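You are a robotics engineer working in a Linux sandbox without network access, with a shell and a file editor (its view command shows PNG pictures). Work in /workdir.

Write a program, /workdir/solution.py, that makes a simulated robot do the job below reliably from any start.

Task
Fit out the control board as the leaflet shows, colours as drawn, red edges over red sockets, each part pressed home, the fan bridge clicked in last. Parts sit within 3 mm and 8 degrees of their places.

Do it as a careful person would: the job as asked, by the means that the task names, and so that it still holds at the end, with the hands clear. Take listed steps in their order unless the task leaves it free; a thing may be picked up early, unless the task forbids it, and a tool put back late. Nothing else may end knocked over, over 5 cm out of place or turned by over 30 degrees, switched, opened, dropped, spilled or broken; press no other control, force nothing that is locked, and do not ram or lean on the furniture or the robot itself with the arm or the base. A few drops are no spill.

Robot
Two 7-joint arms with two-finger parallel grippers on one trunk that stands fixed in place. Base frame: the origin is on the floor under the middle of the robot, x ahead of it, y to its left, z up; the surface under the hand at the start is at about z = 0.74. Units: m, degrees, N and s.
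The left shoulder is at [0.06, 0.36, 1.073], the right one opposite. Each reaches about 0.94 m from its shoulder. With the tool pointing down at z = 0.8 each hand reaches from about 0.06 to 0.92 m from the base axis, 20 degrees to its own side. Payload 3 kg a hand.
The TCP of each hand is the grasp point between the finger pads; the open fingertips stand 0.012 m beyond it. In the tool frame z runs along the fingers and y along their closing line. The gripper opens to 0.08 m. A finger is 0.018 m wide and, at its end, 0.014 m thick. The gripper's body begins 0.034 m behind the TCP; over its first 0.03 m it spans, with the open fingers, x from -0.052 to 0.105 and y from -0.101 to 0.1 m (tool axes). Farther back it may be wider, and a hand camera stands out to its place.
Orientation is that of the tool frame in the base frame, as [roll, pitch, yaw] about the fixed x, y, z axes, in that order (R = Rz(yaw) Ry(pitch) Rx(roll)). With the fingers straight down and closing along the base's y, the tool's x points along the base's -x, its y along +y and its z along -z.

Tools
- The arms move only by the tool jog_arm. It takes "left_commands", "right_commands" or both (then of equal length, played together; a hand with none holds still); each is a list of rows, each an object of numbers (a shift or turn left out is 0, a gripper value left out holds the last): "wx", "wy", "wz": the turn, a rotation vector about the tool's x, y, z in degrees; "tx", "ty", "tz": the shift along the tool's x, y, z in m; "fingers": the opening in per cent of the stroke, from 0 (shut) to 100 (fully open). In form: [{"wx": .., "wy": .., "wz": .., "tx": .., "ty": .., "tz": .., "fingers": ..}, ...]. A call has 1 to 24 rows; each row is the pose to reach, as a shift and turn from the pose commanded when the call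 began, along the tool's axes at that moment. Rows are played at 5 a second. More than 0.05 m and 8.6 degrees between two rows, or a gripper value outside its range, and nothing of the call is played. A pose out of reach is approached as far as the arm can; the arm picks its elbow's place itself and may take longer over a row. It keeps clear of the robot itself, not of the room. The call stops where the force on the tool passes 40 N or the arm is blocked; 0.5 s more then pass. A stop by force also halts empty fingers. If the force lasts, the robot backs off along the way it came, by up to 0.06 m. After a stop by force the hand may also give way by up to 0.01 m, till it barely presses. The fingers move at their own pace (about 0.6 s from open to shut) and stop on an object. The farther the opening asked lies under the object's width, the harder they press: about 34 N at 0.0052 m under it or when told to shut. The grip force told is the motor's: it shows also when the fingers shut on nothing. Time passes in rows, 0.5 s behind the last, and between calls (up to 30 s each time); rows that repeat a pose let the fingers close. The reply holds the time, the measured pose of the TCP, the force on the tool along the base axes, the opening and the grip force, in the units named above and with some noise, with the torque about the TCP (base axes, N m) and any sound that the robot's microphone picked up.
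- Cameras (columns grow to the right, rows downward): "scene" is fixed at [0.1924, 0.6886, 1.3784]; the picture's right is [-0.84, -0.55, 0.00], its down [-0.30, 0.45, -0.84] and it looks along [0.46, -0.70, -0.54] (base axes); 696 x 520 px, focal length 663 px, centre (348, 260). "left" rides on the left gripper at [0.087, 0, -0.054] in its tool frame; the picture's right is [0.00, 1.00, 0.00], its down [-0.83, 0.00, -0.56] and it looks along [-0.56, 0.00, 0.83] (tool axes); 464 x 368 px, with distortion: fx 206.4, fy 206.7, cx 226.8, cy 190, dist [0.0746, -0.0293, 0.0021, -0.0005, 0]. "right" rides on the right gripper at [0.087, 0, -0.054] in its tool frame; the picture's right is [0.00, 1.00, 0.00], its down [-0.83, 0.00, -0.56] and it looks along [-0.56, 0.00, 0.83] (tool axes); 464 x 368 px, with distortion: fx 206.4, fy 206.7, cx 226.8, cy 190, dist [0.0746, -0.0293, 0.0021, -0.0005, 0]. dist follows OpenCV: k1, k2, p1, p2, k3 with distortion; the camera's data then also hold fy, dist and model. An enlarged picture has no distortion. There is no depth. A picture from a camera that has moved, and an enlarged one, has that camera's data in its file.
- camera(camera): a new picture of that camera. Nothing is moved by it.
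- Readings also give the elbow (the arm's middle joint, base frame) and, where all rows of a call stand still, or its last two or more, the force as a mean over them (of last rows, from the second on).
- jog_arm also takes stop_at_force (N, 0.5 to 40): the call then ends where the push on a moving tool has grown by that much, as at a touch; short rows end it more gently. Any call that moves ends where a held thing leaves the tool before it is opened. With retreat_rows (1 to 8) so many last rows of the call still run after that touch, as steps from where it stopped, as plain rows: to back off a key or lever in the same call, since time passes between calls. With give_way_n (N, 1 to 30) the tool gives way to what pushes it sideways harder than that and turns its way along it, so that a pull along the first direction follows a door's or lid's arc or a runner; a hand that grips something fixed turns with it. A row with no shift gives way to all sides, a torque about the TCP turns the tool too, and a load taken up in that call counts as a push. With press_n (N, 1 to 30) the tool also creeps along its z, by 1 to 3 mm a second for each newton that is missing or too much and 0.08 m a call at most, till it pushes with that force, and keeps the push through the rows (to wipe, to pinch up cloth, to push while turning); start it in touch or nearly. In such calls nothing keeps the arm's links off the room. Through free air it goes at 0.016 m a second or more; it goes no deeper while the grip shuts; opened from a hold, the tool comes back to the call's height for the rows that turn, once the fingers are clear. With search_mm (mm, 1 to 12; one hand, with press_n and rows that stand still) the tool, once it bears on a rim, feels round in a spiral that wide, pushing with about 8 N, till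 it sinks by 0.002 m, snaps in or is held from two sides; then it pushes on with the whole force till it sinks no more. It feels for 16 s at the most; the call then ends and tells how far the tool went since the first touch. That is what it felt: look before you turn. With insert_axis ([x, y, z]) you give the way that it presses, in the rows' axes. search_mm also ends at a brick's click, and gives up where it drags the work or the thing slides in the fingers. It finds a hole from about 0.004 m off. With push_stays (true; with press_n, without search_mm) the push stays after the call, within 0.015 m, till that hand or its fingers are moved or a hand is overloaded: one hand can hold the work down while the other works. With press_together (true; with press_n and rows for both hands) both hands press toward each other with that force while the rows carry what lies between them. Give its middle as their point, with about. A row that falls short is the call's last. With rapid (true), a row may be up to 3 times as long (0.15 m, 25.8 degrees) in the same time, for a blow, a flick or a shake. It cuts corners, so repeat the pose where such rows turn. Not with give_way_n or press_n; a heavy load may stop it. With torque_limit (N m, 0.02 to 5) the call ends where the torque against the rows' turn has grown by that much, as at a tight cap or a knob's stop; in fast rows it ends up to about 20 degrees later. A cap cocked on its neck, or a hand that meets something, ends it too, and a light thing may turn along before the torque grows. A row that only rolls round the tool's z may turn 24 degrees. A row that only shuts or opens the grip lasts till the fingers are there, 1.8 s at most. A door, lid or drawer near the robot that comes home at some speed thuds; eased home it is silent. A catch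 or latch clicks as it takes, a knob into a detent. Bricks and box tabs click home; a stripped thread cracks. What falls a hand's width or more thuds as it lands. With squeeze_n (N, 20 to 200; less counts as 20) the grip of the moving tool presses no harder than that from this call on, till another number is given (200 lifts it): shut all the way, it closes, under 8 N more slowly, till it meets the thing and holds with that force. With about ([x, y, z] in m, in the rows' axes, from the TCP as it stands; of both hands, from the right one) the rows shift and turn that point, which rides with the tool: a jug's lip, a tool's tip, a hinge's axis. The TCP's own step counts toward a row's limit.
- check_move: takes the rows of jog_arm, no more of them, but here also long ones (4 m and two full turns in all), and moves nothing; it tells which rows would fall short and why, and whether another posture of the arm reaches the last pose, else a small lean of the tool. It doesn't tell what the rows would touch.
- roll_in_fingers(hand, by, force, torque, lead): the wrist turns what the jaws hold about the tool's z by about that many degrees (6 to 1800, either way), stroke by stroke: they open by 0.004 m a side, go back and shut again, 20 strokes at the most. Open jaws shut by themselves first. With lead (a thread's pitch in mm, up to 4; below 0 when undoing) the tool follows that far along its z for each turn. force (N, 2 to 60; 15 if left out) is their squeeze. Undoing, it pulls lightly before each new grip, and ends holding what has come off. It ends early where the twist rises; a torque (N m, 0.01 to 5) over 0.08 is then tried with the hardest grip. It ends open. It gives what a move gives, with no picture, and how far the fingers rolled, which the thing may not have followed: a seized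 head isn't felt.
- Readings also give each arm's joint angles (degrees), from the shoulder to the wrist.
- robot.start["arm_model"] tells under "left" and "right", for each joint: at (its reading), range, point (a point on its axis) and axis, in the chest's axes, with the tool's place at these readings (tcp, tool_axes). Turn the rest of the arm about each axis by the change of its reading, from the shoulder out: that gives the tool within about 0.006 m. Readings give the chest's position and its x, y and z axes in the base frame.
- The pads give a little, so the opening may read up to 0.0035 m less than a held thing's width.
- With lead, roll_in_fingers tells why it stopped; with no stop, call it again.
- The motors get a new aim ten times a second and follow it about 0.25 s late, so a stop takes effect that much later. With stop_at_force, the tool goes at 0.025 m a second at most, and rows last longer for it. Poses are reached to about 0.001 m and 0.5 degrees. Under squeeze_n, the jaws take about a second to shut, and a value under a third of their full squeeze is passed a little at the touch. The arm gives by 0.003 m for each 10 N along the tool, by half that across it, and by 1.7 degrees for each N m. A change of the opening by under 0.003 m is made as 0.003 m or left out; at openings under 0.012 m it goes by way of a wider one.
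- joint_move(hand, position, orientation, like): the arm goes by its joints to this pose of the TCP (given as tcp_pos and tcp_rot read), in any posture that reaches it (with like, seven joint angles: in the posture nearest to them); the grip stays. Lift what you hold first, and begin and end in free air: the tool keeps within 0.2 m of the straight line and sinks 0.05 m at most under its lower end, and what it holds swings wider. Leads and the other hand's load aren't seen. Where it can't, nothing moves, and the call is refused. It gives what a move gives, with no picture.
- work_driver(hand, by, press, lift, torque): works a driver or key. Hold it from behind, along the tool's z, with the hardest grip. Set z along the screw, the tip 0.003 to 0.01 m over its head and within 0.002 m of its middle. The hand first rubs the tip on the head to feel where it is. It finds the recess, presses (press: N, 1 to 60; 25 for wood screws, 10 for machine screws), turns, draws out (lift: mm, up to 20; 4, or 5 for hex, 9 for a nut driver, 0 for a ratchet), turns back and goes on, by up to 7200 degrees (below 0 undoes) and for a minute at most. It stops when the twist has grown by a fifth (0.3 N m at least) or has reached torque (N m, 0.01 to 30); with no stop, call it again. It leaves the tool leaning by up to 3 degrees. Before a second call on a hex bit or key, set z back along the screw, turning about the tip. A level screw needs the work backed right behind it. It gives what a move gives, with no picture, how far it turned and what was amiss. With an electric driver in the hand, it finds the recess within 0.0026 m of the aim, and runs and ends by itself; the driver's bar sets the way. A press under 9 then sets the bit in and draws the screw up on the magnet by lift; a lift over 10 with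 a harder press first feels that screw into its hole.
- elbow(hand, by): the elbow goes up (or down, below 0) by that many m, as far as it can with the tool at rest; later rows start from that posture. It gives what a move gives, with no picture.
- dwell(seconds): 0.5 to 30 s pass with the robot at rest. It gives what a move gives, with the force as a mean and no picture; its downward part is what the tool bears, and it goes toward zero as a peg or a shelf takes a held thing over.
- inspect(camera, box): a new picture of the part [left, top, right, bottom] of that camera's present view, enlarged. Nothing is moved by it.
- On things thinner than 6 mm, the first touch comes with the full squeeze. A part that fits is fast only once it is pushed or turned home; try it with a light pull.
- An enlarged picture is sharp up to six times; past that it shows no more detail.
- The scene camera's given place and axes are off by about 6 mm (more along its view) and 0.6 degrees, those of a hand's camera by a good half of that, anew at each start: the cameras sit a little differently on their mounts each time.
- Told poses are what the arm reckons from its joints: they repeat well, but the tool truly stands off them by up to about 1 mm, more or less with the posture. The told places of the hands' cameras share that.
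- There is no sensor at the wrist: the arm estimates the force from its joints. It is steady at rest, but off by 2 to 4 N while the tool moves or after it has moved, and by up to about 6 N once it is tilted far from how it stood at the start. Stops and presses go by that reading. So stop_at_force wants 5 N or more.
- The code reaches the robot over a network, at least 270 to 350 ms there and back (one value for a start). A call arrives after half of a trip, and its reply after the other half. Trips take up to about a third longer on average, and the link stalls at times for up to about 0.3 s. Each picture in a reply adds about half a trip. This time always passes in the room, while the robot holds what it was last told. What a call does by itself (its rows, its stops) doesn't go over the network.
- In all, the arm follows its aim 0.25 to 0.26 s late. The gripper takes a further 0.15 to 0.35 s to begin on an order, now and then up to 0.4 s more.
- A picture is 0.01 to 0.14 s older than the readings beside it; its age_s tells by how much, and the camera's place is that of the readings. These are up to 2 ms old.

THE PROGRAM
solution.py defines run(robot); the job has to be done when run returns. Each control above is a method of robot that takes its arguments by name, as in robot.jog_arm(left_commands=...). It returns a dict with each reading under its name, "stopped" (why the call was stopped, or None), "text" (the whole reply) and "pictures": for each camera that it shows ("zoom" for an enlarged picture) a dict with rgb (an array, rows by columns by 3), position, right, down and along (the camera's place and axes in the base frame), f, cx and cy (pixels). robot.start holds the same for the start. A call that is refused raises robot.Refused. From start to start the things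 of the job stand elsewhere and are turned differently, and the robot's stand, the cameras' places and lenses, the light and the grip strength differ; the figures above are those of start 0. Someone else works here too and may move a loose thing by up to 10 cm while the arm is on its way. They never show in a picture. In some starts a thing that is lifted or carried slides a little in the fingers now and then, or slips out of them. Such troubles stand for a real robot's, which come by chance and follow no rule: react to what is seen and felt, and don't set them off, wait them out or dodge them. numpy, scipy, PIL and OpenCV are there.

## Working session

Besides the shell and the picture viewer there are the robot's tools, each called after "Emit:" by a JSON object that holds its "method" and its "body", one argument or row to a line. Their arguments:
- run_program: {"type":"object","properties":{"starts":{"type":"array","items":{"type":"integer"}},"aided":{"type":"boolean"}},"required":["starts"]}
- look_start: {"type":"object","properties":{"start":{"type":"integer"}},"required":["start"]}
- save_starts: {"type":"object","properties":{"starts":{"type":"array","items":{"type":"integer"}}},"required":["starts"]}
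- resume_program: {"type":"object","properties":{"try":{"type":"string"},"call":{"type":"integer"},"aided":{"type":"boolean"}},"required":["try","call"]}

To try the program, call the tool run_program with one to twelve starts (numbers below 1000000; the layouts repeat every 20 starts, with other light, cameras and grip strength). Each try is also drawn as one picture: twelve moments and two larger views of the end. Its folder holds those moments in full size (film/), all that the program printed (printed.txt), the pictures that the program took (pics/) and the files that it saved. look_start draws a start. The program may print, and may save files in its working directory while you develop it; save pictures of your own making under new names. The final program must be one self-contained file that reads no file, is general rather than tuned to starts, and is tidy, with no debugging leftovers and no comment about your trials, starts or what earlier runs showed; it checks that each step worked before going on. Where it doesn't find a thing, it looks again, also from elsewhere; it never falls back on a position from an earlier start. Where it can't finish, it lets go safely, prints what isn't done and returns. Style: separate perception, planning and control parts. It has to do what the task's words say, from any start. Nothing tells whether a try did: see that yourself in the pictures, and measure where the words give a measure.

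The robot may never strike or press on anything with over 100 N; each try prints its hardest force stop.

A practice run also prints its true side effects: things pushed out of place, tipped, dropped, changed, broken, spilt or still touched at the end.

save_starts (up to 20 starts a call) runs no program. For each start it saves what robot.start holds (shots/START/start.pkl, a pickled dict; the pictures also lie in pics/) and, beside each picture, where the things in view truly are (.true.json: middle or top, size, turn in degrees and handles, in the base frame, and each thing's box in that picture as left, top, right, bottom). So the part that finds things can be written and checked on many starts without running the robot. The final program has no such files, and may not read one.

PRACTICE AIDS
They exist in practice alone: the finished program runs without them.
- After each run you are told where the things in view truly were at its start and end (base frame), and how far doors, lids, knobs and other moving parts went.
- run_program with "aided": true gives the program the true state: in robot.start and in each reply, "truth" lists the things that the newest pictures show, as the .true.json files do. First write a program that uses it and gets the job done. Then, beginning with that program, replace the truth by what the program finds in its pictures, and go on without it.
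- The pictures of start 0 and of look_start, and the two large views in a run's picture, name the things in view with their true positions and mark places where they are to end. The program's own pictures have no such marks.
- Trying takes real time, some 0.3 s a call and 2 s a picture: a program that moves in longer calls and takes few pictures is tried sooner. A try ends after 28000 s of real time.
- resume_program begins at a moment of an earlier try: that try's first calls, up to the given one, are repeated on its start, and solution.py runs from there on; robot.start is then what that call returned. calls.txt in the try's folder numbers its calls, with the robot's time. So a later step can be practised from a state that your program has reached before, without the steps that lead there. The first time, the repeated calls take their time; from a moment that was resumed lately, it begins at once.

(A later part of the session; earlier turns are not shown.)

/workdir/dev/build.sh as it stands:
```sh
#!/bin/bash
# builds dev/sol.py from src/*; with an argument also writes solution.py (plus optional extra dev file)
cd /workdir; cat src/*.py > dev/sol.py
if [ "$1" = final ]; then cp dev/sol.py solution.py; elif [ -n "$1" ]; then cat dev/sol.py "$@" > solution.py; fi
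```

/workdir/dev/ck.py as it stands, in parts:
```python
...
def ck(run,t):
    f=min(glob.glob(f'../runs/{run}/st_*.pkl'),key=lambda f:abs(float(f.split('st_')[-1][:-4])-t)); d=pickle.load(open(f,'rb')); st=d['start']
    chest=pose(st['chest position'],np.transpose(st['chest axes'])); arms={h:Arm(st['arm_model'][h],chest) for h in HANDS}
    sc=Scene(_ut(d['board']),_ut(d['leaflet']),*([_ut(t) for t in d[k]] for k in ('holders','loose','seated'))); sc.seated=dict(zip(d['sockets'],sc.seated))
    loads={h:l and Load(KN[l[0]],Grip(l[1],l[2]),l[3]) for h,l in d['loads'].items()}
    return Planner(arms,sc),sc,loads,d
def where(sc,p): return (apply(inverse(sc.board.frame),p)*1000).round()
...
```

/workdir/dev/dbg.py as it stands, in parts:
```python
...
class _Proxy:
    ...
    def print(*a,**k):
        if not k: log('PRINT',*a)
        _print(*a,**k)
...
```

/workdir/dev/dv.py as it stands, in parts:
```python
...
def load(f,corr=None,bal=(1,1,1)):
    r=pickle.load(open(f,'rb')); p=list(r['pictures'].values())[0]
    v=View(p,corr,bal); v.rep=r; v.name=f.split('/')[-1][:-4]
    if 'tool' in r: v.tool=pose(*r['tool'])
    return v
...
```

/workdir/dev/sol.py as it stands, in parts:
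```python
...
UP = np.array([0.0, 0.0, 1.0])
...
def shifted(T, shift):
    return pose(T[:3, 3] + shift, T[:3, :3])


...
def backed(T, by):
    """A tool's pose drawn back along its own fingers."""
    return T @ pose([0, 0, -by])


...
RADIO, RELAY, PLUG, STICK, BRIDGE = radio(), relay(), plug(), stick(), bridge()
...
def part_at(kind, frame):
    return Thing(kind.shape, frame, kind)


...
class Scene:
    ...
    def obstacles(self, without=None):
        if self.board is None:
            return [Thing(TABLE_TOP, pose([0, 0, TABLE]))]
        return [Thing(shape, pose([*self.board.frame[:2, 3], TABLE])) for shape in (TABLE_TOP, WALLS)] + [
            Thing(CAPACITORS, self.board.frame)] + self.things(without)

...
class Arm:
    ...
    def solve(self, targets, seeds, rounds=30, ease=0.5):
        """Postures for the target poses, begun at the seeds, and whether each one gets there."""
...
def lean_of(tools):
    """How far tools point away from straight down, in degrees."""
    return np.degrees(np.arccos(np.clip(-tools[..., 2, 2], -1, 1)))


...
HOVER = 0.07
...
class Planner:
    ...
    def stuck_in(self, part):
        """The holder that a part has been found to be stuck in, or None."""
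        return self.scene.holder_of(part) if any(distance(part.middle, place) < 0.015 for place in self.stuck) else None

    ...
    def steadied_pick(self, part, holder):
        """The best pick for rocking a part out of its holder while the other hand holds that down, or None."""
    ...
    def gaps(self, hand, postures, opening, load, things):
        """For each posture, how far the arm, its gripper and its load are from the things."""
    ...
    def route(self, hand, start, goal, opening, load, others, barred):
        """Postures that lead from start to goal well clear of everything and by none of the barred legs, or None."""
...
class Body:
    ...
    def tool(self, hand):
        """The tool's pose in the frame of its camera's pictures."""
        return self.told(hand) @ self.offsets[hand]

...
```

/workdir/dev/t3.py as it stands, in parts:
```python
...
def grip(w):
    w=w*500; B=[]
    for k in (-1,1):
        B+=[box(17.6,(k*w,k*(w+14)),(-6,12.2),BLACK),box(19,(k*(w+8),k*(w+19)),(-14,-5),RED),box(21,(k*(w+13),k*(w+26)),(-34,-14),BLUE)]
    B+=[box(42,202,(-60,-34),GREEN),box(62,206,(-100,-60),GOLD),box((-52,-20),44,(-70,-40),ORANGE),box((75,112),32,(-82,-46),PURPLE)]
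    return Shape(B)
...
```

```bash
cd /workdir; cat src/00_head.py src/40_arm.py src/42_room.py; cat dev/dbg.py dev/xr.py dev/ck.py dev/lg.sh; cat dev/resume.txt
```

```text
"""Fits out the control board as the leaflet shows.

Every part is found by colour, measured by fitting its shape to enlarged pictures, turned upright
by passing it from hand to hand where it lies on its side, and pressed into its socket.

Parts of this file: geometry, shapes, perception, planning, control, the job.
"""
import copy
import functools
import itertools
from dataclasses import dataclass, field, replace

import cv2
import numpy as np
from scipy.spatial import ConvexHull
from scipy.spatial.transform import Rotation

MM = 0.001
TABLE = 0.74
HANDS = ("left", "right")
OTHER = {"left": "right", "right": "left"}
SIDE = {"left": 1, "right": -1}
UP = np.array([0.0, 0.0, 1.0])


class Trouble(Exception):
    """A step did not work; the job decides whether to try it again."""


# ======================================================================================
# Geometry
# ======================================================================================

def turn(axis, degrees):
    return Rotation.from_euler(axis, degrees, degrees=True).as_matrix()


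def pose(position=(0, 0, 0), rotation=None):
    T = np.eye(4)
    T[:3, 3] = position
    if rotation is not None:
        T[:3, :3] = rotation
    return T


def inverse(T):
    return pose(-T[:3, :3].T @ T[:3, 3], T[:3, :3].T)


def apply(T, points):
    """Points moved by a pose, or by each of a stack of poses."""
    if T.ndim == 3:
        return np.asarray(points) @ T[:, :3, :3].transpose(0, 2, 1) + T[:, None, :3, 3]
    return np.asarray(points) @ T[:3, :3].T + T[:3, 3]


def shifted(T, shift):
    return pose(T[:3, 3] + shift, T[:3, :3])


def twist(step):
    """The pose of a shift (first three numbers) and a rotation vector (last three)."""
    return pose(step[:3], Rotation.from_rotvec(step[3:]).as_matrix())


def step_of(T):
    return np.r_[T[:3, 3], Rotation.from_matrix(T[:3, :3]).as_rotvec()]


def backed(T, by):
    """A tool's pose drawn back along its own fingers."""
    return T @ pose([0, 0, -by])


def angle_of(R):
    return float(np.degrees(np.arccos(np.clip((np.trace(R[:3, :3]) - 1) / 2, -1, 1))))


def angle_between(a, b):
    return float(np.degrees(np.arccos(np.clip(unit(a) @ unit(b), -1, 1))))


def unit(v):
    v = np.asarray(v, float)
    return v / (np.linalg.norm(v, axis=-1, keepdims=True) + 1e-12)


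def distance(a, b):
    return float(np.linalg.norm(np.asarray(a) - np.asarray(b)))


def alike(A, B, shift, degrees):
    """Whether two poses differ by less than this."""
    return distance(A[:3, 3], B[:3, 3]) < shift and angle_of(inverse(A) @ B) < degrees


def axes(y, z):
    """The rotation with this z axis whose y axis is nearest to the given one."""
    z = unit(z)
    x = unit(np.cross(y, z))
    return np.column_stack([x, np.cross(z, x), z])


DOWN = np.diag([-1.0, 1.0, -1.0])
HALF_TURN = np.diag([-1.0, -1.0, 1.0, 1.0])



# ======================================================================================
# Planning: the arms
# ======================================================================================

class Arm:
    """Kinematics of one arm; joint angles are in radians, one row for each posture."""

    EASY = np.radians([0, 0, 0, 120, 0, 65, -20])
    STIFFNESS = np.array([0.6, 0.15, 1.2, 0.1, 0.25, 0.1, 0.02])
    RADII = np.array([0.075] * 3 + [0.07, 0.06, 0.06, 0.06, 0.065] * 2 + [0.05, 0.055, 0.055])

    def __init__(self, model, chest):
        self.zero = np.radians(model["at"])
        self.low, self.high = np.radians(model["range"]).T
        self.points = apply(chest, model["point"])
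        self.axes = unit(model["axis"]) @ chest[:3, :3].T
        self.tool = chest @ pose(model["tcp"], np.transpose(model["tool_axes"]))
        self.cross = np.cross(np.eye(3)[None], self.axes[:, None])

    def forward(self, angles):
        """The tool's poses, and the points and axes of all joints."""
        change = np.atleast_2d(angles) - self.zero
        link = np.tile(np.eye(4), (len(change), 1, 1))
        step = link.copy()
        points, directions = np.zeros((2, len(change), 7, 3))
        for j, cross in enumerate(self.cross):
            points[:, j] = link[:, :3, :3] @ self.points[j] + link[:, :3, 3]
            directions[:, j] = link[:, :3, :3] @ self.axes[j]
            by = change[:, j, None, None]
            step[:, :3, :3] = np.eye(3) + np.sin(by) * cross + (1 - np.cos(by)) * (cross @ cross)
            step[:, :3, 3] = self.points[j] - step[:, :3, :3] @ self.points[j]
            link = link @ step
        return link @ self.tool, points, directions

    def strain(self, angles):
        """How awkward postures are: far from the easy one, or near the end of a joint's range."""
        spare = np.minimum(angles - self.low, self.high - angles)
        return (self.STIFFNESS * (angles - self.EASY) ** 2 + 12 * np.maximum(0.45 - spare, 0) ** 2).sum(-1)

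    def solve(self, targets, seeds, rounds=30, ease=0.5):
        """Postures for the target poses, begun at the seeds, and whether each one gets there."""
        angles = np.array(seeds, float)
        for n in range(rounds + 1):
            tools, points, directions = self.forward(angles)
            spin = Rotation.from_matrix(targets[:, :3, :3] @ tools[:, :3, :3].transpose(0, 2, 1)).as_rotvec()
            error = np.concatenate([targets[:, :3, 3] - tools[:, :3, 3], 0.3 * spin], 1)
            if n == rounds:
                break
            lever = np.cross(directions, tools[:, None, :3, 3] - points)
            jacobian = np.concatenate([lever, 0.3 * directions], 2).transpose(0, 2, 1)
            slope = self.STIFFNESS * (angles - self.EASY)
            slope += 12 * (np.maximum(0.45 - self.high + angles, 0) - np.maximum(0.45 - angles + self.low, 0))
            drift = np.clip(-slope * ease, -0.15, 0.15) * (n < rounds - 6)
            wanted = error - np.einsum("nij,nj->ni", jacobian, drift)
            push = np.linalg.solve(jacobian @ jacobian.transpose(0, 2, 1) + 2e-4 * np.eye(6), wanted[..., None])
            step = drift + np.einsum("nij,ni->nj", jacobian, push[..., 0])
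            step *= np.minimum(1, 0.5 / (np.abs(step).max(1, keepdims=True) + 1e-9))
            angles = np.clip(angles + step, self.low + 0.08, self.high - 0.08)
        return angles, np.linalg.norm(error, axis=1) < 1.5 * MM

    def postures(self, targets):
        """Several postures for each target pose, and their strains (endless where they fall short)."""
        seeds = np.tile(self.EASY, (6, 1))
        seeds[:, [4, 6]] = np.radians(list(itertools.product((-45, 45), (-150, -45, 60))))
        angles, reached = self.solve(np.repeat(targets, len(seeds), 0), np.tile(seeds, (len(targets), 1)))
        strains = np.where(reached, self.strain(angles), np.inf)
        return angles.reshape(len(targets), -1, 7), strains.reshape(len(targets), -1)

    def spheres(self, angles):
        """The middles of the spheres that hold the links, for each posture; RADII gives their sizes."""
        tools, points, directions = self.forward(angles)
        shoulder, upper, elbow, wrist, flange = (points[:, j] for j in (1, 2, 3, 5, 6))
        middles = [shoulder + (upper - shoulder) * share for share in (0.3, 0.65, 1)]
        for sign in (-1, 1):
            middles += [elbow + (wrist - elbow) * share + sign * 0.05 * directions[:, 3 if share < 0.3 else 5]
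                        for share in (0, 0.25, 0.5, 0.75, 1)]
        middles += [flange - tools[:, :3, 2] * back for back in (0.02, 0.07, 0.12)]
        return np.stack(middles, 1)


# ======================================================================================
# Planning: room to move
# ======================================================================================

def clearance(things, points, radii=0.0, enough=0.03):
    """For each row of spheres, the least distance to any of the things, up to enough."""
    radii = np.broadcast_to(radii, points.shape[1])
    least = np.full(len(points), enough)
    if len(points) == 0:
        return least
    low, high = points.min(0) - radii[:, None] - enough, points.max(0) + radii[:, None] + enough
    for thing in things:
        corners = apply(thing.frame, thing.shape.corners)
        some = np.flatnonzero(((high > corners.min(0)) & (low < corners.max(0))).all(1))
        if len(some):
            local = apply(inverse(thing.frame), points[:, some])
            outside = np.maximum(np.abs(local - thing.shape.centre) - (thing.shape.high - thing.shape.centre), 0)
            rows, columns = np.nonzero(np.linalg.norm(outside, axis=2) - radii[some] < least[:, None])
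            np.minimum.at(least, rows, thing.shape.gap(local[rows, columns]) - radii[some][columns])
    return least


def finger_skin(boxes, spacing):
    """Points on the shut fingers, and the way that each moves as they open."""
    points = [Shape([piece]).skin(spacing) for piece in boxes]
    sides = np.repeat(np.sign(boxes[:, 1]), [len(some) for some in points])
    return np.concatenate(points), np.outer(sides, [0, 0.5, 0])


PALM_SKIN = PALM.skin(13 * MM)
FINGER_SKIN, TIP_SKIN = finger_skin(fingers(0).boxes, 4.5 * MM), finger_skin(fingers(0).boxes[::3], 6.2 * MM)


def finger_clearance(things, tools, openings, skin=FINGER_SKIN, enough=5 * MM):
    return clearance(things, apply(tools, skin[0] + skin[1] * np.reshape(openings, (-1, 1, 1))), 0, enough)


def gripper_clearance(things, tools, openings, enough=5 * MM):
    """For each pose of a gripper, its distance from the things; the palm is kept farther off than the fingers."""
    return np.minimum(finger_clearance(things, tools, openings, enough=enough),
                      clearance(things, apply(tools, PALM_SKIN), 3 * MM, enough))


def comfort(gap):
    """The worth of a gap: nothing is lost where it is wide, and all where it is too tight."""
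    return np.where(gap < 1.2 * MM, -np.inf, -0.8 * ramp(gap, 4.5 * MM, 1.2 * MM) ** 2)


# ======================================================================================
# Planning: grips
# ======================================================================================

@dataclass(eq=False)
class Grip:
    """The tool's pose in the frame of a part, the width between the pads there, and how good the hold is."""
    tool: np.ndarray
    width: float
    merit: float = 0.0

    @property
    def opening(self):
        return float(opening_for(self.width))


def opening_for(width):
    return np.maximum(width + 7 * MM, 14 * MM)


def on_pad(x, z):
    return (np.abs(x) < 7.6 * MM) & (z > -4 * MM) & (z < 11 * MM)


def grips_across(kind, hold, axis):
    """All ways to close the fingers square on two faces of one box of a part."""
    middle, half = hold[:3], hold[3:6]
    ticks = [[0] if k == axis else np.arange(-h + 0.4 * MM, h, 0.8 * MM) for k, h in enumerate(half)]
    face = np.stack(np.meshgrid(*ticks), -1).reshape(-1, 3)
    skin = kind.shape.skin(1.5 * MM) - middle
    wider = skin[np.abs(skin[:, axis]) > half[axis] + 0.7 * MM]
    places = np.stack(np.meshgrid(np.arange(-12, 13, 2), [0], np.arange(-26, 11, 1.5)), -1).reshape(-1, 3) * MM
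    closing = np.eye(3)[axis]
    for degrees in range(0, 360, 15):
        rotation = axes(closing, np.roll(closing, 1)) @ turn("y", degrees)
        area = 0.64 * on_pad(*((face @ rotation)[:, k] - places[:, k, None] for k in (0, 2))).sum(1)
        x, z = ((wider @ rotation)[:, k] - places[:, k, None] for k in (0, 2))
        in_the_way = ((np.abs(x) < 10.8 * MM) & (z < FINGERTIP + 2 * MM)).any(1)
        too_deep = (skin @ rotation)[:, 2].min() - places[:, 2] < -28 * MM
        for n in np.flatnonzero((area > 8) & ~in_the_way & ~too_deep):
            tool = pose(middle + rotation @ places[n], rotation)
            off_centre = abs((tool[:3, 3] - kind.shape.centre) @ rotation[:, 0])
            yield tool, 2 * half[axis], np.sqrt(min(area[n], 120) / 120) - 12 * off_centre


@functools.cache
def square_grips(kind):
    """Tool poses, widths and merits of all grips that lie flat on a part."""
    found = [grip for hold in kind.holds for axis in range(3) if 2 * hold[3 + axis] < STROKE - 12 * MM
             for grip in grips_across(kind, hold, axis)]
    return tuple(map(np.array, zip(*found)))


def finer(grips):
    """The grips, and those half way between their orientations."""
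    tools, widths, merits = grips
    return np.concatenate([tools, tools @ pose(rotation=turn("y", 7.5))]), np.tile(widths, 2), np.tile(merits, 2)


def rough_grips(part):
    """The same for grips from about above that need not lie flat; none bears on a pin or a blade."""
    solid = Shape(part.shape.boxes[part.shape.half.min(1) > 0.5 * MM])
    skin, found = part.shape.skin(part.shape.radius / 12), []
    firm, skin = solid.gap(skin) < 0.1 * MM, skin - part.shape.centre
    for yaw, tilt, lean in itertools.product(range(0, 180, 10), (0, -15, 15, -30, 30), (0, -8, 8, -16, 16, -24, 24)):
        rotation = part.frame[:3, :3].T @ turn("z", yaw) @ DOWN @ turn("yx", (tilt, lean))
        askew = np.degrees(np.arccos(min(np.abs(rotation[:, 1]).max(), 1)))
        x, y, z = (skin @ rotation).T
        for aside, back in itertools.product(np.array([0, -3, 3]) * MM, np.arange(2, 16, 3) * MM) if askew < 36 else ():
            between = (np.abs(x - aside) < 9.5 * MM) & (z + back < FINGERTIP + MM)
            touched = on_pad(x - aside, z + back) & firm
            if touched.sum() < 20:
                continue
            low, high = y[between].min(), y[between].max()
            missed = max(y[touched].min() - low, high - y[touched].max())
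            if missed < 2 * MM and high - low < STROKE - 12 * MM:
                tool = pose(part.shape.centre + rotation @ [aside, (low + high) / 2, -back], rotation)
                flaws = (askew / 30) ** 2 + 40 * (back + abs(aside)) + 200 * missed
                found.append((tool, high - low, 0.6 - flaws))
    return tuple(map(np.array, zip(*found)))


def best_of_each(keys, scores):
    """The numbers of the best among those with like keys, the best first."""
    order = np.argsort(-scores)[:np.isfinite(scores).sum()]
    if len(order) == 0:
        return order
    return order[np.sort(np.unique(np.rint(keys[order]).astype(int), axis=0, return_index=True)[1])]


def turn_keys(tools):
    return 20 * np.reshape(tools[:, :3, :3], (len(tools), 9))


def lean_of(tools):
    """How far tools point away from straight down, in degrees."""
    return np.degrees(np.arccos(np.clip(-tools[..., 2, 2], -1, 1)))


def seen_from(frame, things):
    return [Thing(thing.shape, inverse(frame) @ thing.frame) for thing in things]


def clear_grips(grips, rate, things):
    """The best grips of each orientation and depth that keep clear of things given in the part's frame.

    rate(tools) gives what each pose is worth besides its hold and its room.
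    """
    tools, widths, merits = grips
    merits = merits + rate(tools)
    tools, widths, merits = (values[np.isfinite(merits)] for values in (tools, widths, merits))
    depths = (tools[:, :3, 3] * tools[:, :3, 2]).sum(1)
    chosen = best_of_each(np.column_stack([turn_keys(tools), depths / (2.2 * MM), widths / (4 * MM)]),
                          merits + comfort(finger_clearance(things, tools, opening_for(widths), TIP_SKIN)))
    tools = np.concatenate([tools[chosen], tools[chosen] @ HALF_TURN])
    widths, merits = np.tile(widths[chosen], 2), np.tile(merits[chosen], 2)
    merits = merits + comfort(np.minimum(finger_clearance(things, tools, widths),
                                         gripper_clearance(things, tools, opening_for(widths))))
    return [Grip(tools[n], widths[n], merits[n]) for n in np.argsort(-merits) if np.isfinite(merits[n])]


def unlike(grips, scores=None):
    """The best grip of each orientation, the best first."""
    scores = np.array([grip.merit for grip in grips] if scores is None else scores)
    return best_of_each(turn_keys(np.reshape([grip.tool for grip in grips], (-1, 4, 4))), scores)


# ---- dev instrumentation ----
import pickle,time,os,traceback
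np.set_printoptions(precision=2,suppress=True,linewidth=220)
_LOG=open('log.txt','w'); _N=[0]; _T0=time.time(); _B=[None]
def log(*a):
    print('%6.1f'%(_B[0].reading['time'] if _B[0] else 0),*a,file=_LOG); _LOG.flush()
def _ov(views,items,name):
    ims=[]
    for k,v in enumerate(views):
        s=1.5; im=cv2.resize(np.clip(v.rgb[:,:,::-1]*255,0,255).astype(np.uint8),None,fx=s,fy=s,interpolation=cv2.INTER_CUBIC)
        for sh,T,col in items:
            T=T[k] if isinstance(T,list) else T
            for p in outline(v,sh.fine,T,3/s,0,True)[1]:
                q=(p+0.5)*s-0.5; im[int(round(q[1])),int(round(q[0]))]=col
        ims.append(cv2.resize(im[::-1,::-1],(696,552)))
    _N[0]+=1; f='o%03d_%s'%(_N[0],name); cv2.imwrite(f+'.jpg',np.hstack(ims),[1,92]); return f
def _pv(views): return [dict(rgb=(v.rgb*200).astype(np.uint8),f=v.f,centre=v.centre,told=v.told,camera=v.camera,open=v.open.astype(np.uint8),expected=np.packbits(v.expected>0),hidden=[(s.boxes,T) for s,T in v.hidden_by]) for v in views]
def _d(A,B):
    s=step_of(inverse(A)@B); return '%s %s'%((s[:3]*1000).round(1),np.degrees(s[3:]).round(1))
def _wrap(cls,name,after=None,before=None):
    f=getattr(cls,name)
    def g(self,*a,**k):
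        if before: before(self,*a,**k)
        r=f(self,*a,**k)
        if after: after(self,r,*a,**k)
        return r
    setattr(cls,name,g)
def _init(self,r,*a): _B[0]=self
_wrap(Body,'__init__',_init)
def _play(self,r,hand,rows,**o):
    t=self.reading['text']; extra=t[:t.find('time:')].strip()
    L=[l.replace('it sank and bears again, or is held from two sides','sank').replace('; the commanded pose is now the measured one','').replace('tool went since the first touch','went')[:150] for l in t.split('\n') if l and not l.startswith(('left_','right_','chest','time')) and 'joints allow' not in l and 'head pan' not in l and 'stops so far' not in l and not l.startswith('truth')]
    if L and 'press_n' not in o: log('   play',hand,{k:v for k,v in o.items() if k!='insert_axis'},L,self.reading[hand+'_contact_force'])
_wrap(Body,'play',_play)
def _jog(self,r,hand,target,*a,**k):
    if not r: log('   jog short',hand,_d(target,self.tool(hand)))
_wrap(Body,'jog',_jog)
_wrap(Body,'set_fingers',lambda self,r,hand,o: o==0 and log('   shut',hand,self.width(hand)))
def _swing(self,r,hand,p):
    e=np.degrees(np.abs(self.posture(hand)-p).max())
    if not r or e>12: log('   swing',hand,r,'%.0f'%e,np.degrees(p).round(),self.reading['stopped'])
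_wrap(Body,'swing',_swing)
_TN={'blue':'stepper driver','gold':'stepper driver','radi':'radio module','rela':'relay','term':'terminal plug','red ':'blade fuse','yell':'blade fuse','firm':'firmware stick','fan ':'fan bridge'}
_TR=[None]
def _truth(kind,frame):
    if not _TR[0]: return ''
    c=apply(frame,kind.shape.centre); L=[t for t in _TR[0] if t['name']==_TN[kind.name[:4]] and 'centre' in t]
    if not L: return 'T none'
    t=min(L,key=lambda t:distance(t['centre'],c)); return 'T err %s tilt %s/%.0f'%(((c-t['centre'])*1000).round(1),t.get('tilt',0),angle_between(frame[:3,2],UP))
def _report(what,self,r,kind,view,frame,a):
    m=r or self.finders[kind].rate([view],frame,[frame])
    f=_ov([view],[(kind.shape,frame,(255,0,255))]+([(kind.shape,m.seen,(255,255,0))] if r else []),what)
    pickle.dump((_pv([view]),kind.name,frame,a,{}),open(f+'.pkl','wb'))
    log('  '+what,'OK' if r else 'FAIL',f[:4],'s%.2f c%.2f'%(m.support,m.colour),_d(frame,m.frame),_truth(kind,m.frame))
_wrap(Eyes,'confirm',lambda self,r,kind,view,frame,*a: _report('conf',self,r,kind,view,frame,a))
_wrap(Eyes,'in_hand',lambda self,r,kind,view,tool,frame,own=True: _report('hand' if own else 'conf',self,r,kind,view,frame,(tool,)))
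def _ident(self,r,views,near,kinds):
    f=_ov(views,[(r.shape,r.frame,(255,255,0))] if r else [],'id')
    pickle.dump((_pv(views),near,[k.name for k in kinds]),open(f+'.pkl','wb'))
    log('  identify',f,r and r.kind.name,r and (apply(inverse(self.scene.board.frame),r.middle)*1000).round(),r and (_truth(r.kind,r.frame) or 'tilt %.0f'%angle_between(r.frame[:3,2],UP)))
_wrap(Eyes,'identify',_ident)
def _fb(self,r,view):
    views=[view]
    T=self.scene.board.frame if r is None else r
    log('  board',_ov(views,[(self.scene.board.shape,T,(255,255,0))],'board'),r is not None and _d(self.scene.board.frame,r),'s%.2f'%edge_support(views,self.scene.board.shape,[T]*len(views))[0])
_wrap(Eyes,'fit_board',_fb)
_wrap(Scout,'calibrate',lambda self,r,hand: log('calib',hand,_d(np.eye(4),self.eyes.corrections[hand])))
_wrap(Scout,'read_board',lambda self,r: log('sockets',r,self.scene.board.frame[:3,3]*1000))
_wrap(Scout,'survey',lambda self,r: log('surveyed; missing',[k.name for k in self.missing()],'holders',len(self.scene.holders),'leaflet',(apply(inverse(self.scene.board.frame),self.scene.leaflet.frame[:3,3])*1000).round()),lambda self: log('SURVEY',self.surveys))
_wrap(Fitter,'pick_up',None,lambda self,part,p: log('PICK',part.kind.name,p.stance.hand,'w%.1f lean%.0f own%.0f m%.2f'%(p.grip.width*1000,lean_of(p.stance.tool),lean_of(p.grip.tool),p.merit),'at',(p.grip.tool[:3,3]*1000).round(1),'close',p.grip.tool[:3,1]))
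_wrap(Fitter,'slide',None,lambda self,part,p: log('PUSH',part.kind.name,p.stance.hand,(p.shift@self.scene.board.frame[:3,:3]*1000).round(),'lean%.0f m%.2f'%(lean_of(p.stance.tool),p.merit)))
_ca=came_along
def came_along(h,b,a):
    r=_ca(h,b,a); f=_ov([b,a],[],'lift'); pickle.dump((_pv([b,a]),h.shape.boxes,h.frame),open(f+'.pkl','wb')); log('  along',f[:4],r); return r
_wrap(Body,'rock',lambda self,r,h,l: log('  rock',r,'%.1f'%(l*1000),self.reading[h+'_contact_force'],self.reading[OTHER[h]+'_contact_force'],(self.held(h)[:3,3]*1000).round(1)))
_wrap(Fitter,'work_loose',None,lambda self,hand,r: log('STEADY',r.hand,'%.0f mm lean %.0f st %.1f'%(distance(r.tool[:2,3],self.body.held(hand)[:2,3])*1000,lean_of(r.tool),r.strain)))
_wrap(Fitter,'pass_over',None,lambda self,m: log('PASS',m.giver.hand,'top w%.1f tip%.1f close%s m%.2f z%.2f'%(m.top.width*1000,(m.top.tool[2,3]-FINGERTIP)*1000,m.top.tool[:3,1],m.top.merit,m.giver.tool[2,3])))
_wrap(Fitter,'put_down',None,lambda self,h,s: log('PUT',h,s and (apply(inverse(self.scene.board.frame),s.tool[:3,3])*1000).round()))
_wrap(Body,'release',lambda self,r,h,o: self.width(h)>o+0.002 and log('  WIDER',o,self.width(h)))
_wrap(Fitter,'seat',None,lambda self,s,n,*a: log('SEAT',s.hand,n))
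_wrap(Fitter,'close_on',lambda self,r,h,*a: log('  closed',h,self.body.width(h),self.body.reading[h+'_grip_force'],self.body.reading[h+'_contact_force']))
_F=[None]; _SEAT=[None]
_wrap(Scout,'__init__',lambda self,r,*a: _F.__setitem__(0,self))
_wrap(Fitter,'seat',None,lambda self,s,n,*a: _SEAT.__setitem__(0,n))
def _press(self,r,hand,force,**o):
    if not self.loads[hand]: log('  press',hand,self.reading[hand+'_contact_force'],self.reading[hand+'_ft_torque'],(self.tool(hand)[:3,3]*1000).round(1),self.reading[hand+'_tcp_rot'],self.reading['stopped'],self.reading['text'][:self.reading['text'].find('time:')])
    else:
        seat=min(_F[0].planner.seats(self.loads[hand].kind,_SEAT[0]),key=lambda T:angle_of(inverse(T)@self.held(hand)))
        log('  press','CLICK' if r else 'NOCLICK',force,list(o),_d(seat,self.held(hand)),self.width(hand))
_wrap(Body,'press',_press)
def _where(hand): return (apply(inverse(_F[0].scene.board.frame),_B[0].tool(hand)[:3,3])*1000).round()
_cl=Scout.check_load
def _check(self,hand):
    try: _cl(self,hand)
    except Trouble: log('  SLIP at',_where(hand)); raise
Scout.check_load=_check
_sw=Body.swing
def _swing2(self,hand,p):
    a,t=self.tool(hand),self.reading['time']; r=_sw(self,hand,p)
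    if self.loads[hand]: print('%6.1f'%self.reading['time'],hand,_where(hand),'%.0f mm %.0f deg %.1f s'%(distance(a[:3,3],self.tool(hand)[:3,3])*1000,angle_of(inverse(a)@self.tool(hand)),self.reading['time']-t),file=_CL,flush=True)
    return r
_CL=open('carry.txt','w'); Body.swing=_swing2
_K={k.name:k for k in STEPS}
def _st(t): return None if t is None else (t.shape.boxes if t.kind is None else None,t.frame,t.kind and t.kind.name)
def _ut(d): return None if d is None else (Thing(Shape(d[0]),d[1]) if d[2] is None else part_at(_K[d[2]],d[1]))
def _save(self,*a,**k):
    b,sc=self.body,self.scene
    d=dict(start=dict(b.robot.start),corr=self.eyes.corrections,bal=self.eyes.balances,off=b.offsets,
      loads={h:l and (l.kind.name,l.grip.tool,l.grip.width,l.reading) for h,l in b.loads.items()},
      board=_st(sc.board),leaflet=_st(sc.leaflet),holders=[_st(t) for t in sc.holders],loose=[_st(t) for t in sc.loose],seated=[_st(t) for t in sc.seated.values()],sockets=_SOCK[0],stuck=self.planner.stuck,unsure=self.unsure,surveys=self.surveys)
    f='st_%06.1f.pkl'%b.reading['time']; pickle.dump(d,open(f,'wb'))
_SOCK=[None]
_wrap(Scout,'read_board',lambda self,r: _SOCK.__setitem__(0,r))
_wrap(Fitter,'advance',None,_save)
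class _Proxy:
    def __init__(self,robot,start): self._r=robot; self.start=start
    def __getattr__(self,n):
        f=getattr(self._r,n)
        if n=='Refused': return f
        def g(**k):
            try:
                r=f(**k)
                if r.get('truth') and r.get('pictures'): _TR[0]=r['truth']['things'] if isinstance(r['truth'],dict) else r['truth']
                if n=='joint_move' and 'heard' in r['text']: log('   swing',[l for l in r['text'].split('\n') if 'heard' in l])
                return r
            except self._r.Refused as e: log('   REFUSED',str(e)[:300]); raise
        return g
def restore(robot,f):
    d=pickle.load(open('/workdir/runs/'+f,'rb')); self=Fitter(_Proxy(robot,d['start'])); b,sc=self.body,self.scene
    b.reading=robot.dwell(seconds=0.5); self.eyes.corrections,self.eyes.balances,b.offsets=d['corr'],d['bal'],d['off']
    b.loads={h:l and Load(_K[l[0]],Grip(l[1],l[2]),l[3]) for h,l in d['loads'].items()}
    sc.board,sc.leaflet=_ut(d['board']),_ut(d['leaflet']); sc.holders,sc.loose,sc.seated=([_ut(t) for t in d[k]] for k in ('holders','loose','seated')); sc.seated=dict(zip(d['sockets'],sc.seated))
    self.planner.stuck=d.get('stuck',[p.middle for p in sc.loose if p.kind is RELAY])
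    self.unsure,self.surveys=d.get('unsure',False),d.get('surveys',1)
    _SOCK[0]=d['sockets']; return self,d['sockets']
_print=print
_run=run
def run(robot):
    global print
    def print(*a,**k):
        if not k: log('PRINT',*a)
        _print(*a,**k)
    try: _run(_Proxy(robot,robot.start))
    except Exception: log(traceback.format_exc()); raise
    log('END real %.0f'%(time.time()-_T0))
def _run(robot):
    fitter,sockets=restore(robot,open('/workdir/dev/resume.txt').read().strip())
    try:
        for kind,socket in list(zip(STEPS,sockets))[len(fitter.scene.seated):][:_COUNT]: fitter.fit(kind,socket)
    except Trouble as t: print('Stopped',t)
    fitter.withdraw()
_COUNT=1
from dv import *
KN={k.name:k for k in STEPS}
def _ut(d): return None if d is None else (Thing(Shape(d[0]),d[1]) if d[2] is None else part_at(KN[d[2]],d[1]))
def ck(run,t):
    f=min(glob.glob(f'../runs/{run}/st_*.pkl'),key=lambda f:abs(float(f.split('st_')[-1][:-4])-t)); d=pickle.load(open(f,'rb')); st=d['start']
    chest=pose(st['chest position'],np.transpose(st['chest axes'])); arms={h:Arm(st['arm_model'][h],chest) for h in HANDS}
    sc=Scene(_ut(d['board']),_ut(d['leaflet']),*([_ut(t) for t in d[k]] for k in ('holders','loose','seated'))); sc.seated=dict(zip(d['sockets'],sc.seated))
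    loads={h:l and Load(KN[l[0]],Grip(l[1],l[2]),l[3]) for h,l in d['loads'].items()}
    return Planner(arms,sc),sc,loads,d
def where(sc,p): return (apply(inverse(sc.board.frame),p)*1000).round()
def unview(d):
    v=View.__new__(View); v.rgb=d['rgb'].astype(np.float32)/200; v.f,v.centre,v.told,v.camera=d['f'],d['centre'],d['told'],d['camera']
    v.open=d['open'].astype(np.float32); v.size=np.array(v.rgb.shape[1::-1]); v.colours=colour_maps(cv2.GaussianBlur(v.rgb,(0,0),0.8))
    v.expected=np.unpackbits(d['expected'])[:v.colours.size].reshape(v.colours.shape).astype(np.float32); v.hidden_by=[(Shape(b),T) for b,T in d['hidden']]; v._blurred={}
    return v
def dd(A,B):
    s=step_of(inverse(A)@B); return '%s %s'%((s[:3]*1000).round(1),np.degrees(s[3:]).round(1))
def ov(v,items,s=1.5):
    im=cv2.resize(img(v),None,fx=s,fy=s,interpolation=cv2.INTER_CUBIC)
    for sh,T,col in items:
        for p in outline(v,sh.fine,T,3/s,0,True)[1]:
            q=(p+0.5)*s-0.5; cv2.circle(im,(int(round(q[0])),int(round(q[1]))),1,col,-1)
    return cv2.resize(im[::-1,::-1],(696,552),interpolation=cv2.INTER_AREA)
#!/bin/bash
# lg.sh RUN from to : compact log
awk -v a=${2:-0} -v b=${3:-1e9} '($1+0>=a && $1+0<=b) || $1+0==0' /workdir/runs/$1/log.txt | sed -E "s/\"(left|right) joints allow[^\"]*\",? ?//; s/it sank and bears again.*one/sank/; s/blue stepper driver/blue/; s/gold stepper driver/gold/; s/tool went since the first touch/went/" | grep -v "} \[\] " | grep -v "shut " | cut -c1-${4:-200}
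037_start131/st_1158.3.pkl
```

```bash
cd /workdir; dev/lg.sh 039_start300 1000 1200 220 | head -60; cat dev/dv.py; cat dev/t60.py | head -40
```

```text
1001.0   closed left 0.0214 45.3 [1.3, 0.0, -1.0]
1003.5   along o068 True
1025.2   identify o069_id relay [-174.   23.   23.] T err [-1.9  0.7  1. ] tilt 0/0
1025.2 PRINT Trouble: the relay is stuck in its holder.
1025.2 PICK relay right w15.9 lean45 own45 m2.07 at [-1.8  0.  10.9] close [ 0. -1.  0.]
1057.0   conf OK o070 s0.94 c0.99 [ 0.1 -0.1 -0.1] [ 1.1  0.9 -0.4] T err [-1.6  0.7  0.9] tilt 0/2
1062.3   closed right 0.0156 44.8 [-0.6, 0.7, -0.5]
1062.3 STEADY left 69 mm lean 29 st 1.2
1078.7    play left {'stop_at_force': 9} ["stopped in row 4 (left hand): the force on the tool changed by as much as was asked; the commanded pose now lies on the row's line, as far along as th"] [0.4, -0.4, -0.3]
1078.7    jog short left [ 1.9 -0.2 -5.6] [-0.1 -0.  -0.1]
1080.3    jog short left [ 3.3 -0.2 -6.1] [ 0.  0. -0.]
1086.0   rock True 3.9 [1.5, -1.2, -7.1] [-4.8, -0.2, 14.4] [708.7 124.9 756.6]
1091.8   rock True 1.6 [1.8, 1.3, -8.6] [-3.9, 0.0, 15.1] [708.4 125.1 758. ]
1097.6   rock True 1.0 [3.0, 1.1, -8.2] [-3.1, -1.0, 15.0] [708.7 125.4 759.3]
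1103.2   rock True 1.1 [1.7, 0.9, -8.2] [-2.4, 1.8, 13.7] [708.6 125.3 760.1]
1109.0   rock True 1.1 [1.4, 1.6, -9.0] [-1.3, 0.7, 15.4] [708.4 125.4 761.2]
1114.7   rock True 0.8 [-0.3, 1.6, 0.4] [1.4, -1.1, 10.6] [708.4 124.6 763.9]
1120.4   rock True 4.0 [-0.2, 0.7, -1.4] [1.4, -0.7, 10.7] [708.1 124.9 768.6]
1122.8    jog short left [-2.2  1.7  7.8] [-0.2  0.4 -0.1]
1122.8 PRINT Trouble: no free way for the left hand.
1125.5   along o071 False
1127.4   hand OK o072 s0.77 c0.78 [ 1.1 -0.4 -0.2] [ 0.1 -2.3 -0.4] T err [-1.   1.1  0.6] tilt 1/2
1127.4 PUT right [358.  -6.  19.]
1127.4 PRINT Trouble: no free way for the left hand.
1127.4 PUT right [361. -60.  19.]
1127.4 PRINT Trouble: no free way for the left hand.
1127.4 PUT right [ 361. -117.   19.]
1127.4 PRINT Trouble: no free way for the left hand.
1127.4 PUT right [-339. -120.   19.]
1127.4 PRINT Trouble: no free way for the left hand.
1127.4 PUT right [169.  13.  19.]
1127.4 PRINT Trouble: no free way for the left hand.
1127.4 PUT right [-341. -123.   19.]
1127.4 PRINT Trouble: no free way for the left hand.
1127.4 PUT right [358. -63.  19.]
1127.4 PRINT Trouble: no free way for the left hand.
1127.4 PUT right [-378. -120.   19.]
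1127.4 PRINT Trouble: no free way for the left hand.
1127.4 PUT right [-143. -120.   19.]
1127.4 PRINT Trouble: no free way for the left hand.
1127.4 PUT right [-202. -120.   19.]
1127.4 PRINT Trouble: no free way for the left hand.
1127.4 PUT right [-205. -123.   19.]
1127.4 PRINT Trouble: no free way for the left hand.
1127.4 PUT right [-380. -123.   19.]
1127.4 PRINT Trouble: no free way for the left hand.
1127.4 PUT right [263.  67.  19.]
1127.4 PRINT Trouble: no free way for the left hand.
1127.4 PRINT Stopped: the relay could not be fitted
1127.4 PUT right [400.  67.  19.]
1127.4 PRINT Trouble: no free way for the left hand.
1127.4 PRINT Trouble: no free way for the left hand.
1160.6 PRINT Not fitted: relay, terminal plug, terminal plug, yellow fuse, red fuse, firmware stick, fan bridge
1160.6 END real 1566
import pickle,glob,sys,time
from sol import *
np.set_printoptions(precision=2,suppress=True,linewidth=200)
def load(f,corr=None,bal=(1,1,1)):
    r=pickle.load(open(f,'rb')); p=list(r['pictures'].values())[0]
    v=View(p,corr,bal); v.rep=r; v.name=f.split('/')[-1][:-4]
    if 'tool' in r: v.tool=pose(*r['tool'])
    return v
def img(v): return np.clip(v.rgb[:,:,::-1]*255,0,255).astype(np.uint8).copy()
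def rect(v,T,xr,yr,z,s=5,grid=10):
    xs=np.arange(xr[0],xr[1],1/s); ys=np.arange(yr[1],yr[0],-1/s)
    P=np.stack(list(np.meshgrid(xs,ys))+[np.full((len(ys),len(xs)),z)],-1)*MM
    im=cv2.remap(img(v),v.pixels(P,T).astype(np.float32),None,cv2.INTER_CUBIC)
    o=im.copy()
    for x in np.arange(np.ceil(xr[0]/grid)*grid,xr[1],grid):
        u=int((x-xr[0])*s); cv2.line(o,(u,0),(u,len(ys)),(255,255,0),1); cv2.putText(im,'%d'%x,(u,10),0,0.35,(0,255,255),1)
    for y in np.arange(np.ceil(yr[0]/grid)*grid,yr[1],grid):
        u=int((yr[1]-y)*s); cv2.line(o,(0,u),(len(xs),u),(255,255,0),1); cv2.putText(im,'%d'%y,(0,u),0,0.35,(0,255,255),1)
    return cv2.addWeighted(im,0.75,o,0.25,0)
def overlay(v,items,s=1.5,im=None,col=(255,255,0)):
    im=cv2.resize(img(v),None,fx=s,fy=s,interpolation=cv2.INTER_CUBIC) if im is None else im
    for sh,T in items:
        for p in outline(v,sh.fine,T,3/s,0,True)[1]:
            q=(p+0.5)*s-0.5; im[int(round(q[1])),int(round(q[0]))]=col
    return im
def tile(ims,cols,out,rot=True,names=None):
    h=max(i.shape[0] for i in ims); w=max(i.shape[1] for i in ims)
    W=np.zeros((h*((len(ims)+cols-1)//cols),w*cols,3),np.uint8)
    for k,i in enumerate(ims):
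        i=(i[::-1,::-1] if rot else i).copy()
        if names: cv2.putText(i,str(names[k]),(3,12),0,0.42,(0,0,0),3); cv2.putText(i,str(names[k]),(3,12),0,0.42,(0,255,255),1)
        W[k//cols*h:k//cols*h+i.shape[0],k%cols*w:k%cols*w+i.shape[1]]=i
    cv2.imwrite('/workdir/v/'+out+'.png',W)
def unpv(L):
    out=[]
    for d in L:
        T=d['told']; v=View(dict(rgb=d['rgb'],f=d['f'],cx=d['centre'][0]+.5,cy=d['centre'][1]+.5,position=T[:3,3],down=T[:3,1],along=T[:3,2]),inverse(T)@d['camera'],[255/200]*3)
        v.open=d['open'].astype(np.float32); v.expected=np.unpackbits(d['expected'])[:v.expected.size].reshape(v.expected.shape).astype(np.float32); v.hidden_by=[(Shape(b),F) for b,F in d['hidden']]; out.append(v)
    return out
import json
def loadpng(f,corr=None,bal=(1,1,1)):
    p=json.load(open(f[:-4]+'.json')); p['rgb']=cv2.imread(f)[:,:,::-1].copy()
    return View(p,corr,bal)
from ck import *
for t in (1158.3,):
    pl,sc,loads,d=ck('037_start131',t)
    part=[p for p in sc.loose if p.kind is RED_FUSE][0]; socket=d['sockets'][9]
    t0=time.time()
    for o,p in pl.clearings(part,socket):
        print(o.kind.name,p.stance.hand,p.merit,time.time()-t0)
        load=Load(o.kind,p.grip,p.grip.width)
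        s=pl.without(o).setting_aside(p.stance.hand,load,o.middle,RED_FUSE)
        print(where(sc,s.tool[:3,3]),time.time()-t0)
```

```bash
cd /workdir; dev/lg.sh 039_start317 1140 1420 260 | head -70; diff <(cat dev/sol.py dev/dbg.py) solution.py
```

```text
1143.8   closed right 0.0408 37.6 [0.8, 0.6, 0.9]
1146.9   hand OK o105 s0.88 c0.94 [0.4 0.3 0.6] [-0.3 -0.6 -0.3] T err [-0.3 -1.4  1.1] tilt 0/0
1146.9 SEAT right 11
1153.3   hand OK o106 s0.86 c0.97 [-0.3  0.2  0.3] [-0.   0.1  0. ] T err [-0.6 -1.3  1.6] tilt 0/0
1153.3   board o107_board [0.1 0.4 0.1] [ 0. -0. -0.] s0.72
1174.7   press NOCLICK 25 ['search_mm'] [-0.8  0.5  0.1] [-0.7 -0.1  2.5] 0.0413
1177.2   press CLICK 30 [] [-1.2 -0.  -1.2] [-0.6 -0.2  2.7] 0.0413
1179.7   press NOCLICK 3 [] [-1.2  0.1 -1.1] [-0.6 -0.2  2.8] 0.0413
1183.8    play right {} ['heard: pop'] [0.7, 0.7, -1.2]
1183.8    jog short right [-2.   6.8  3.7] [-0.2  0.5 -1.5]
1183.8   conf OK o108 s0.87 c0.96 [-0.9  0.1  0.9] [-0.5  0.9  0.1] T err [-0.1 -1.6  1.8] tilt 0/1
1183.8 PRINT The blue has come out again.
1183.8 PRINT The blue has come out again.
1183.8 PRINT The blue has come out again.
1183.8 PRINT The gold has come out again.
1191.1   conf OK o109 s0.89 c0.87 [0.6 0.1 1.2] [-0.2 -0.3 -0.2] T err [-0.2 -1.3  1.3] tilt 1/0
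1193.4   conf OK o110 s0.96 c0.99 [-0.2  0.9  2.1] [ 0.3 -0.1  0.1] T err [-1.1 -1.2  1.9] tilt 0/0
1195.4   conf OK o111 s0.89 c0.97 [-0.3 -0.2  0.9] [-0.6  0.   0.3] T err [-0.8 -0.7  0.9] tilt 1/1
1197.3   conf OK o112 s0.88 c0.93 [0.2 0.6 1.1] [ 1.4 -0.4  0.5] T err [-0.1 -1.1  1. ] tilt 5/1
1200.0   conf OK o113 s0.84 c0.97 [ 0.  -0.3  0.9] [ 0.5 -0.   0.4] T err [-0.7 -0.9  0.9] tilt 0/1
1203.0   conf OK o114 s0.91 c0.97 [0.6 0.4 1.3] [-1.7 -0.3  0.4] T err [-0.8 -1.3  1.3] tilt 0/2
1205.0   conf OK o115 s0.81 c0.95 [ 0.2 -1.4  0.9] [-4.7 -0.  -0.1] T err [-0.9 -1.2  1.5] tilt 1/5
1205.0 PRINT The fan bridge has come out again.
1205.0 SURVEY 1
1237.6   identify o116_id fan bridge [ 2. 43. 39.] T err [ 2.7 -2.6 -2.6] tilt 0/10
1260.8 surveyed; missing ['blue', 'blue stepper driver', 'blue stepper driver', 'gold'] holders 2 leaflet [ 15. 166.   0.]
1260.8 PRINT Trouble: no blue is within reach.
1260.8 SURVEY 2
1300.5 surveyed; missing ['blue', 'blue stepper driver', 'blue stepper driver', 'gold'] holders 2 leaflet [ 18. 166.   0.]
1300.5 PRINT Trouble: no blue is within reach.
1300.5 SURVEY 3
1339.4 surveyed; missing ['blue', 'blue stepper driver', 'blue stepper driver', 'gold'] holders 2 leaflet [ 13. 166.   0.]
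1339.4 PRINT Trouble: no blue is within reach.
1339.4 SURVEY 4
1389.3 surveyed; missing ['blue', 'blue stepper driver', 'blue stepper driver', 'gold'] holders 2 leaflet [ 17. 165.   0.]
1389.3 PRINT Trouble: no blue is within reach.
1389.3 SURVEY 5
2730a2731,2742
> def _show(b,tag):
>     r=b.reading; log(tag,r['right_tcp_pos'],r['right_tcp_rot'],r['right_contact_force'],r['right_ft_torque'],r['right_width'],r['right_grip_force'],[l for l in r['text'].split('\n') if l and not l.startswith(('left_','right_','chest','time','truth'))])
> def _run(robot):
>     _print(robot.start['text'][:1500])
>     fitter,sockets=restore(robot,'039_start317/st_1146.9.pkl'); b=fitter.body; _SEAT[0]=11
>     _show(b,'start')
>     b.press('right',30); _show(b,'30')
>     b.press('right',3); _show(b,'3')
>     b.reading=robot.dwell(seconds=0.5); _show(b,'dwell')
>     b.release('right',0.0469); _show(b,'released')
>     b.reading=robot.dwell(seconds=0.5); _show(b,'dwell')
>     b.jog('right',backed(b.tool('right'),HOVER),pace=0.015); _show(b,'back')
```

```bash
cd /workdir; dev/build.sh; cd dev; cat > t61.py <<'E'
from ck import *
pl,sc,loads,d=ck('039_start300',1025.2)
pl.stuck=d['stuck']
part=[p for p in sc.loose if p.kind is RELAY][0]
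print(where(sc,part.middle), pl.stuck_in(part) is not None)
t0=time.time()
pick=pl.steadied_pick(part,pl.stuck_in(part)); print(time.time()-t0)
h=pick.helper; s=pick.stance
print(h.hand,np.degrees(h.hover).round(),np.degrees(s.posture).round(), lean_of(h.tool), where(sc,h.tool[:3,3]))
pickle.dump((h.hand,h.tool,h.posture,h.hover,s.hand,s.tool,s.posture,pick.grip.tool,pick.grip.width),open('/tmp/a300.pkl','wb'))
E
OMP_NUM_THREADS=1 python t61.py; grep -n "left" ../runs/039_start300/calls.txt | tail -12 | cut -c1-250; ls ../runs/039_start300 | head -20
```

```text
[-174.   23.   23.] True
22.438097953796387
left [ 5. 59.  4. 62. 15. 83. 35.] [ 29.  67.  19.  74.  59.  -5. 100.] 29.00000000010339 [-244.   21.   22.]
calls.txt
carry.txt
film
film.png
log.txt
o001_board.jpg
o002_id.jpg
o002_id.pkl
o003_id.jpg
o003_id.pkl
o004_id.jpg
o004_id.pkl
o005_id.jpg
o005_id.pkl
o006_id.jpg
o006_id.pkl
o007_id.jpg
o007_id.pkl
o008_id.jpg
o008_id.pkl
```

```bash
cd /workdir; grep -n "" runs/039_start300/calls.txt | sed -n '1,3p' | cut -c1-200; awk '{print}' runs/039_start300/calls.txt | tail -32 | cut -c1-220; cd dev; cat > t62.py <<'E'
from ck import *
pl,sc,loads,d=ck('039_start300',1025.2)
hh,htool,hpost,hover,sh,stool,spost,gt,gw=pickle.load(open('/tmp/a300.pkl','rb'))
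part=[p for p in sc.loose if p.kind is RELAY][0]; sc.loose.remove(part)
for lift in (0.012,0.052):
  sp=pl.arms[sh].solve(np.array([shifted(stool,lift*UP)]),[spost],14,0.0)[0][0]
  limbs=pl.limbs(sh,sp,gw)+[part_at(RELAY,shifted(part.frame,lift*UP))]
  for off in (0,0.008):
    st=pl.arms[hh].solve(np.array([backed(htool,HOVER-off)]),[hover],14,0.0)[0][0]
    t0=time.time(); r=pl.route(hh,st,pl.rests[hh],0,None,limbs,[]); print(lift,off,r is not None and len(r),time.time()-t0, pl.gaps(hh,np.array([st]),0,None,sc.obstacles()+limbs),[pl.gaps(hh,np.array([st]),0,None,[l])*1000 for l in limbs])
    t0=time.time(); r=pl.route(hh,pl.rests[hh],st,0,None,limbs,[]); print('   in',r is not None and len(r))
E
OMP_NUM_THREADS=1 python t62.py
```

```text
1:1 4.0 s joint_move
2:2 6.2 s joint_move
3:3 8.2 s joint_move
438 1057.0 s jog_arm
439 1057.4 s inspect
440 1058.9 s jog_arm
441 1060.7 s jog_arm
442 1062.3 s jog_arm
443 1064.4 s jog_arm
444 1067.2 s joint_move
445 1069.1 s joint_move
446 1071.8 s joint_move
447 1074.1 s joint_move
448 1075.4 s jog_arm
449 1076.8 s jog_arm
450 1078.7 s jog_arm
451 1080.3 s jog_arm
452 1086.0 s jog_arm
453 1091.8 s jog_arm
454 1097.6 s jog_arm
455 1103.2 s jog_arm
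456 1109.0 s jog_arm
457 1114.7 s jog_arm
458 1120.4 s jog_arm
459 1122.8 s jog_arm
460 1123.3 s inspect
461 1125.5 s jog_arm
462 1125.9 s inspect
463 1127.4 s jog_arm
464 1127.8 s inspect
465 1151.4 s joint_move
466 1153.2 s joint_move
467 1155.8 s joint_move
468 1157.6 s joint_move
469 1160.6 s joint_move
0.012 0 2 0.023363113403320312 [0.02] [array([30.]), array([30.]), array([19.02]), array([30.])]
   in 2
0.012 0.008 4 0.11872100830078125 [0.02] [array([30.]), array([30.]), array([19.4]), array([30.])]
   in 4
0.052 0 False 0.14671897888183594 [0.02] [array([30.]), array([30.]), array([15.99]), array([30.])]
   in False
0.052 0.008 False 0.10364651679992676 [0.02] [array([30.]), array([30.]), array([15.62]), array([30.])]
   in False
```

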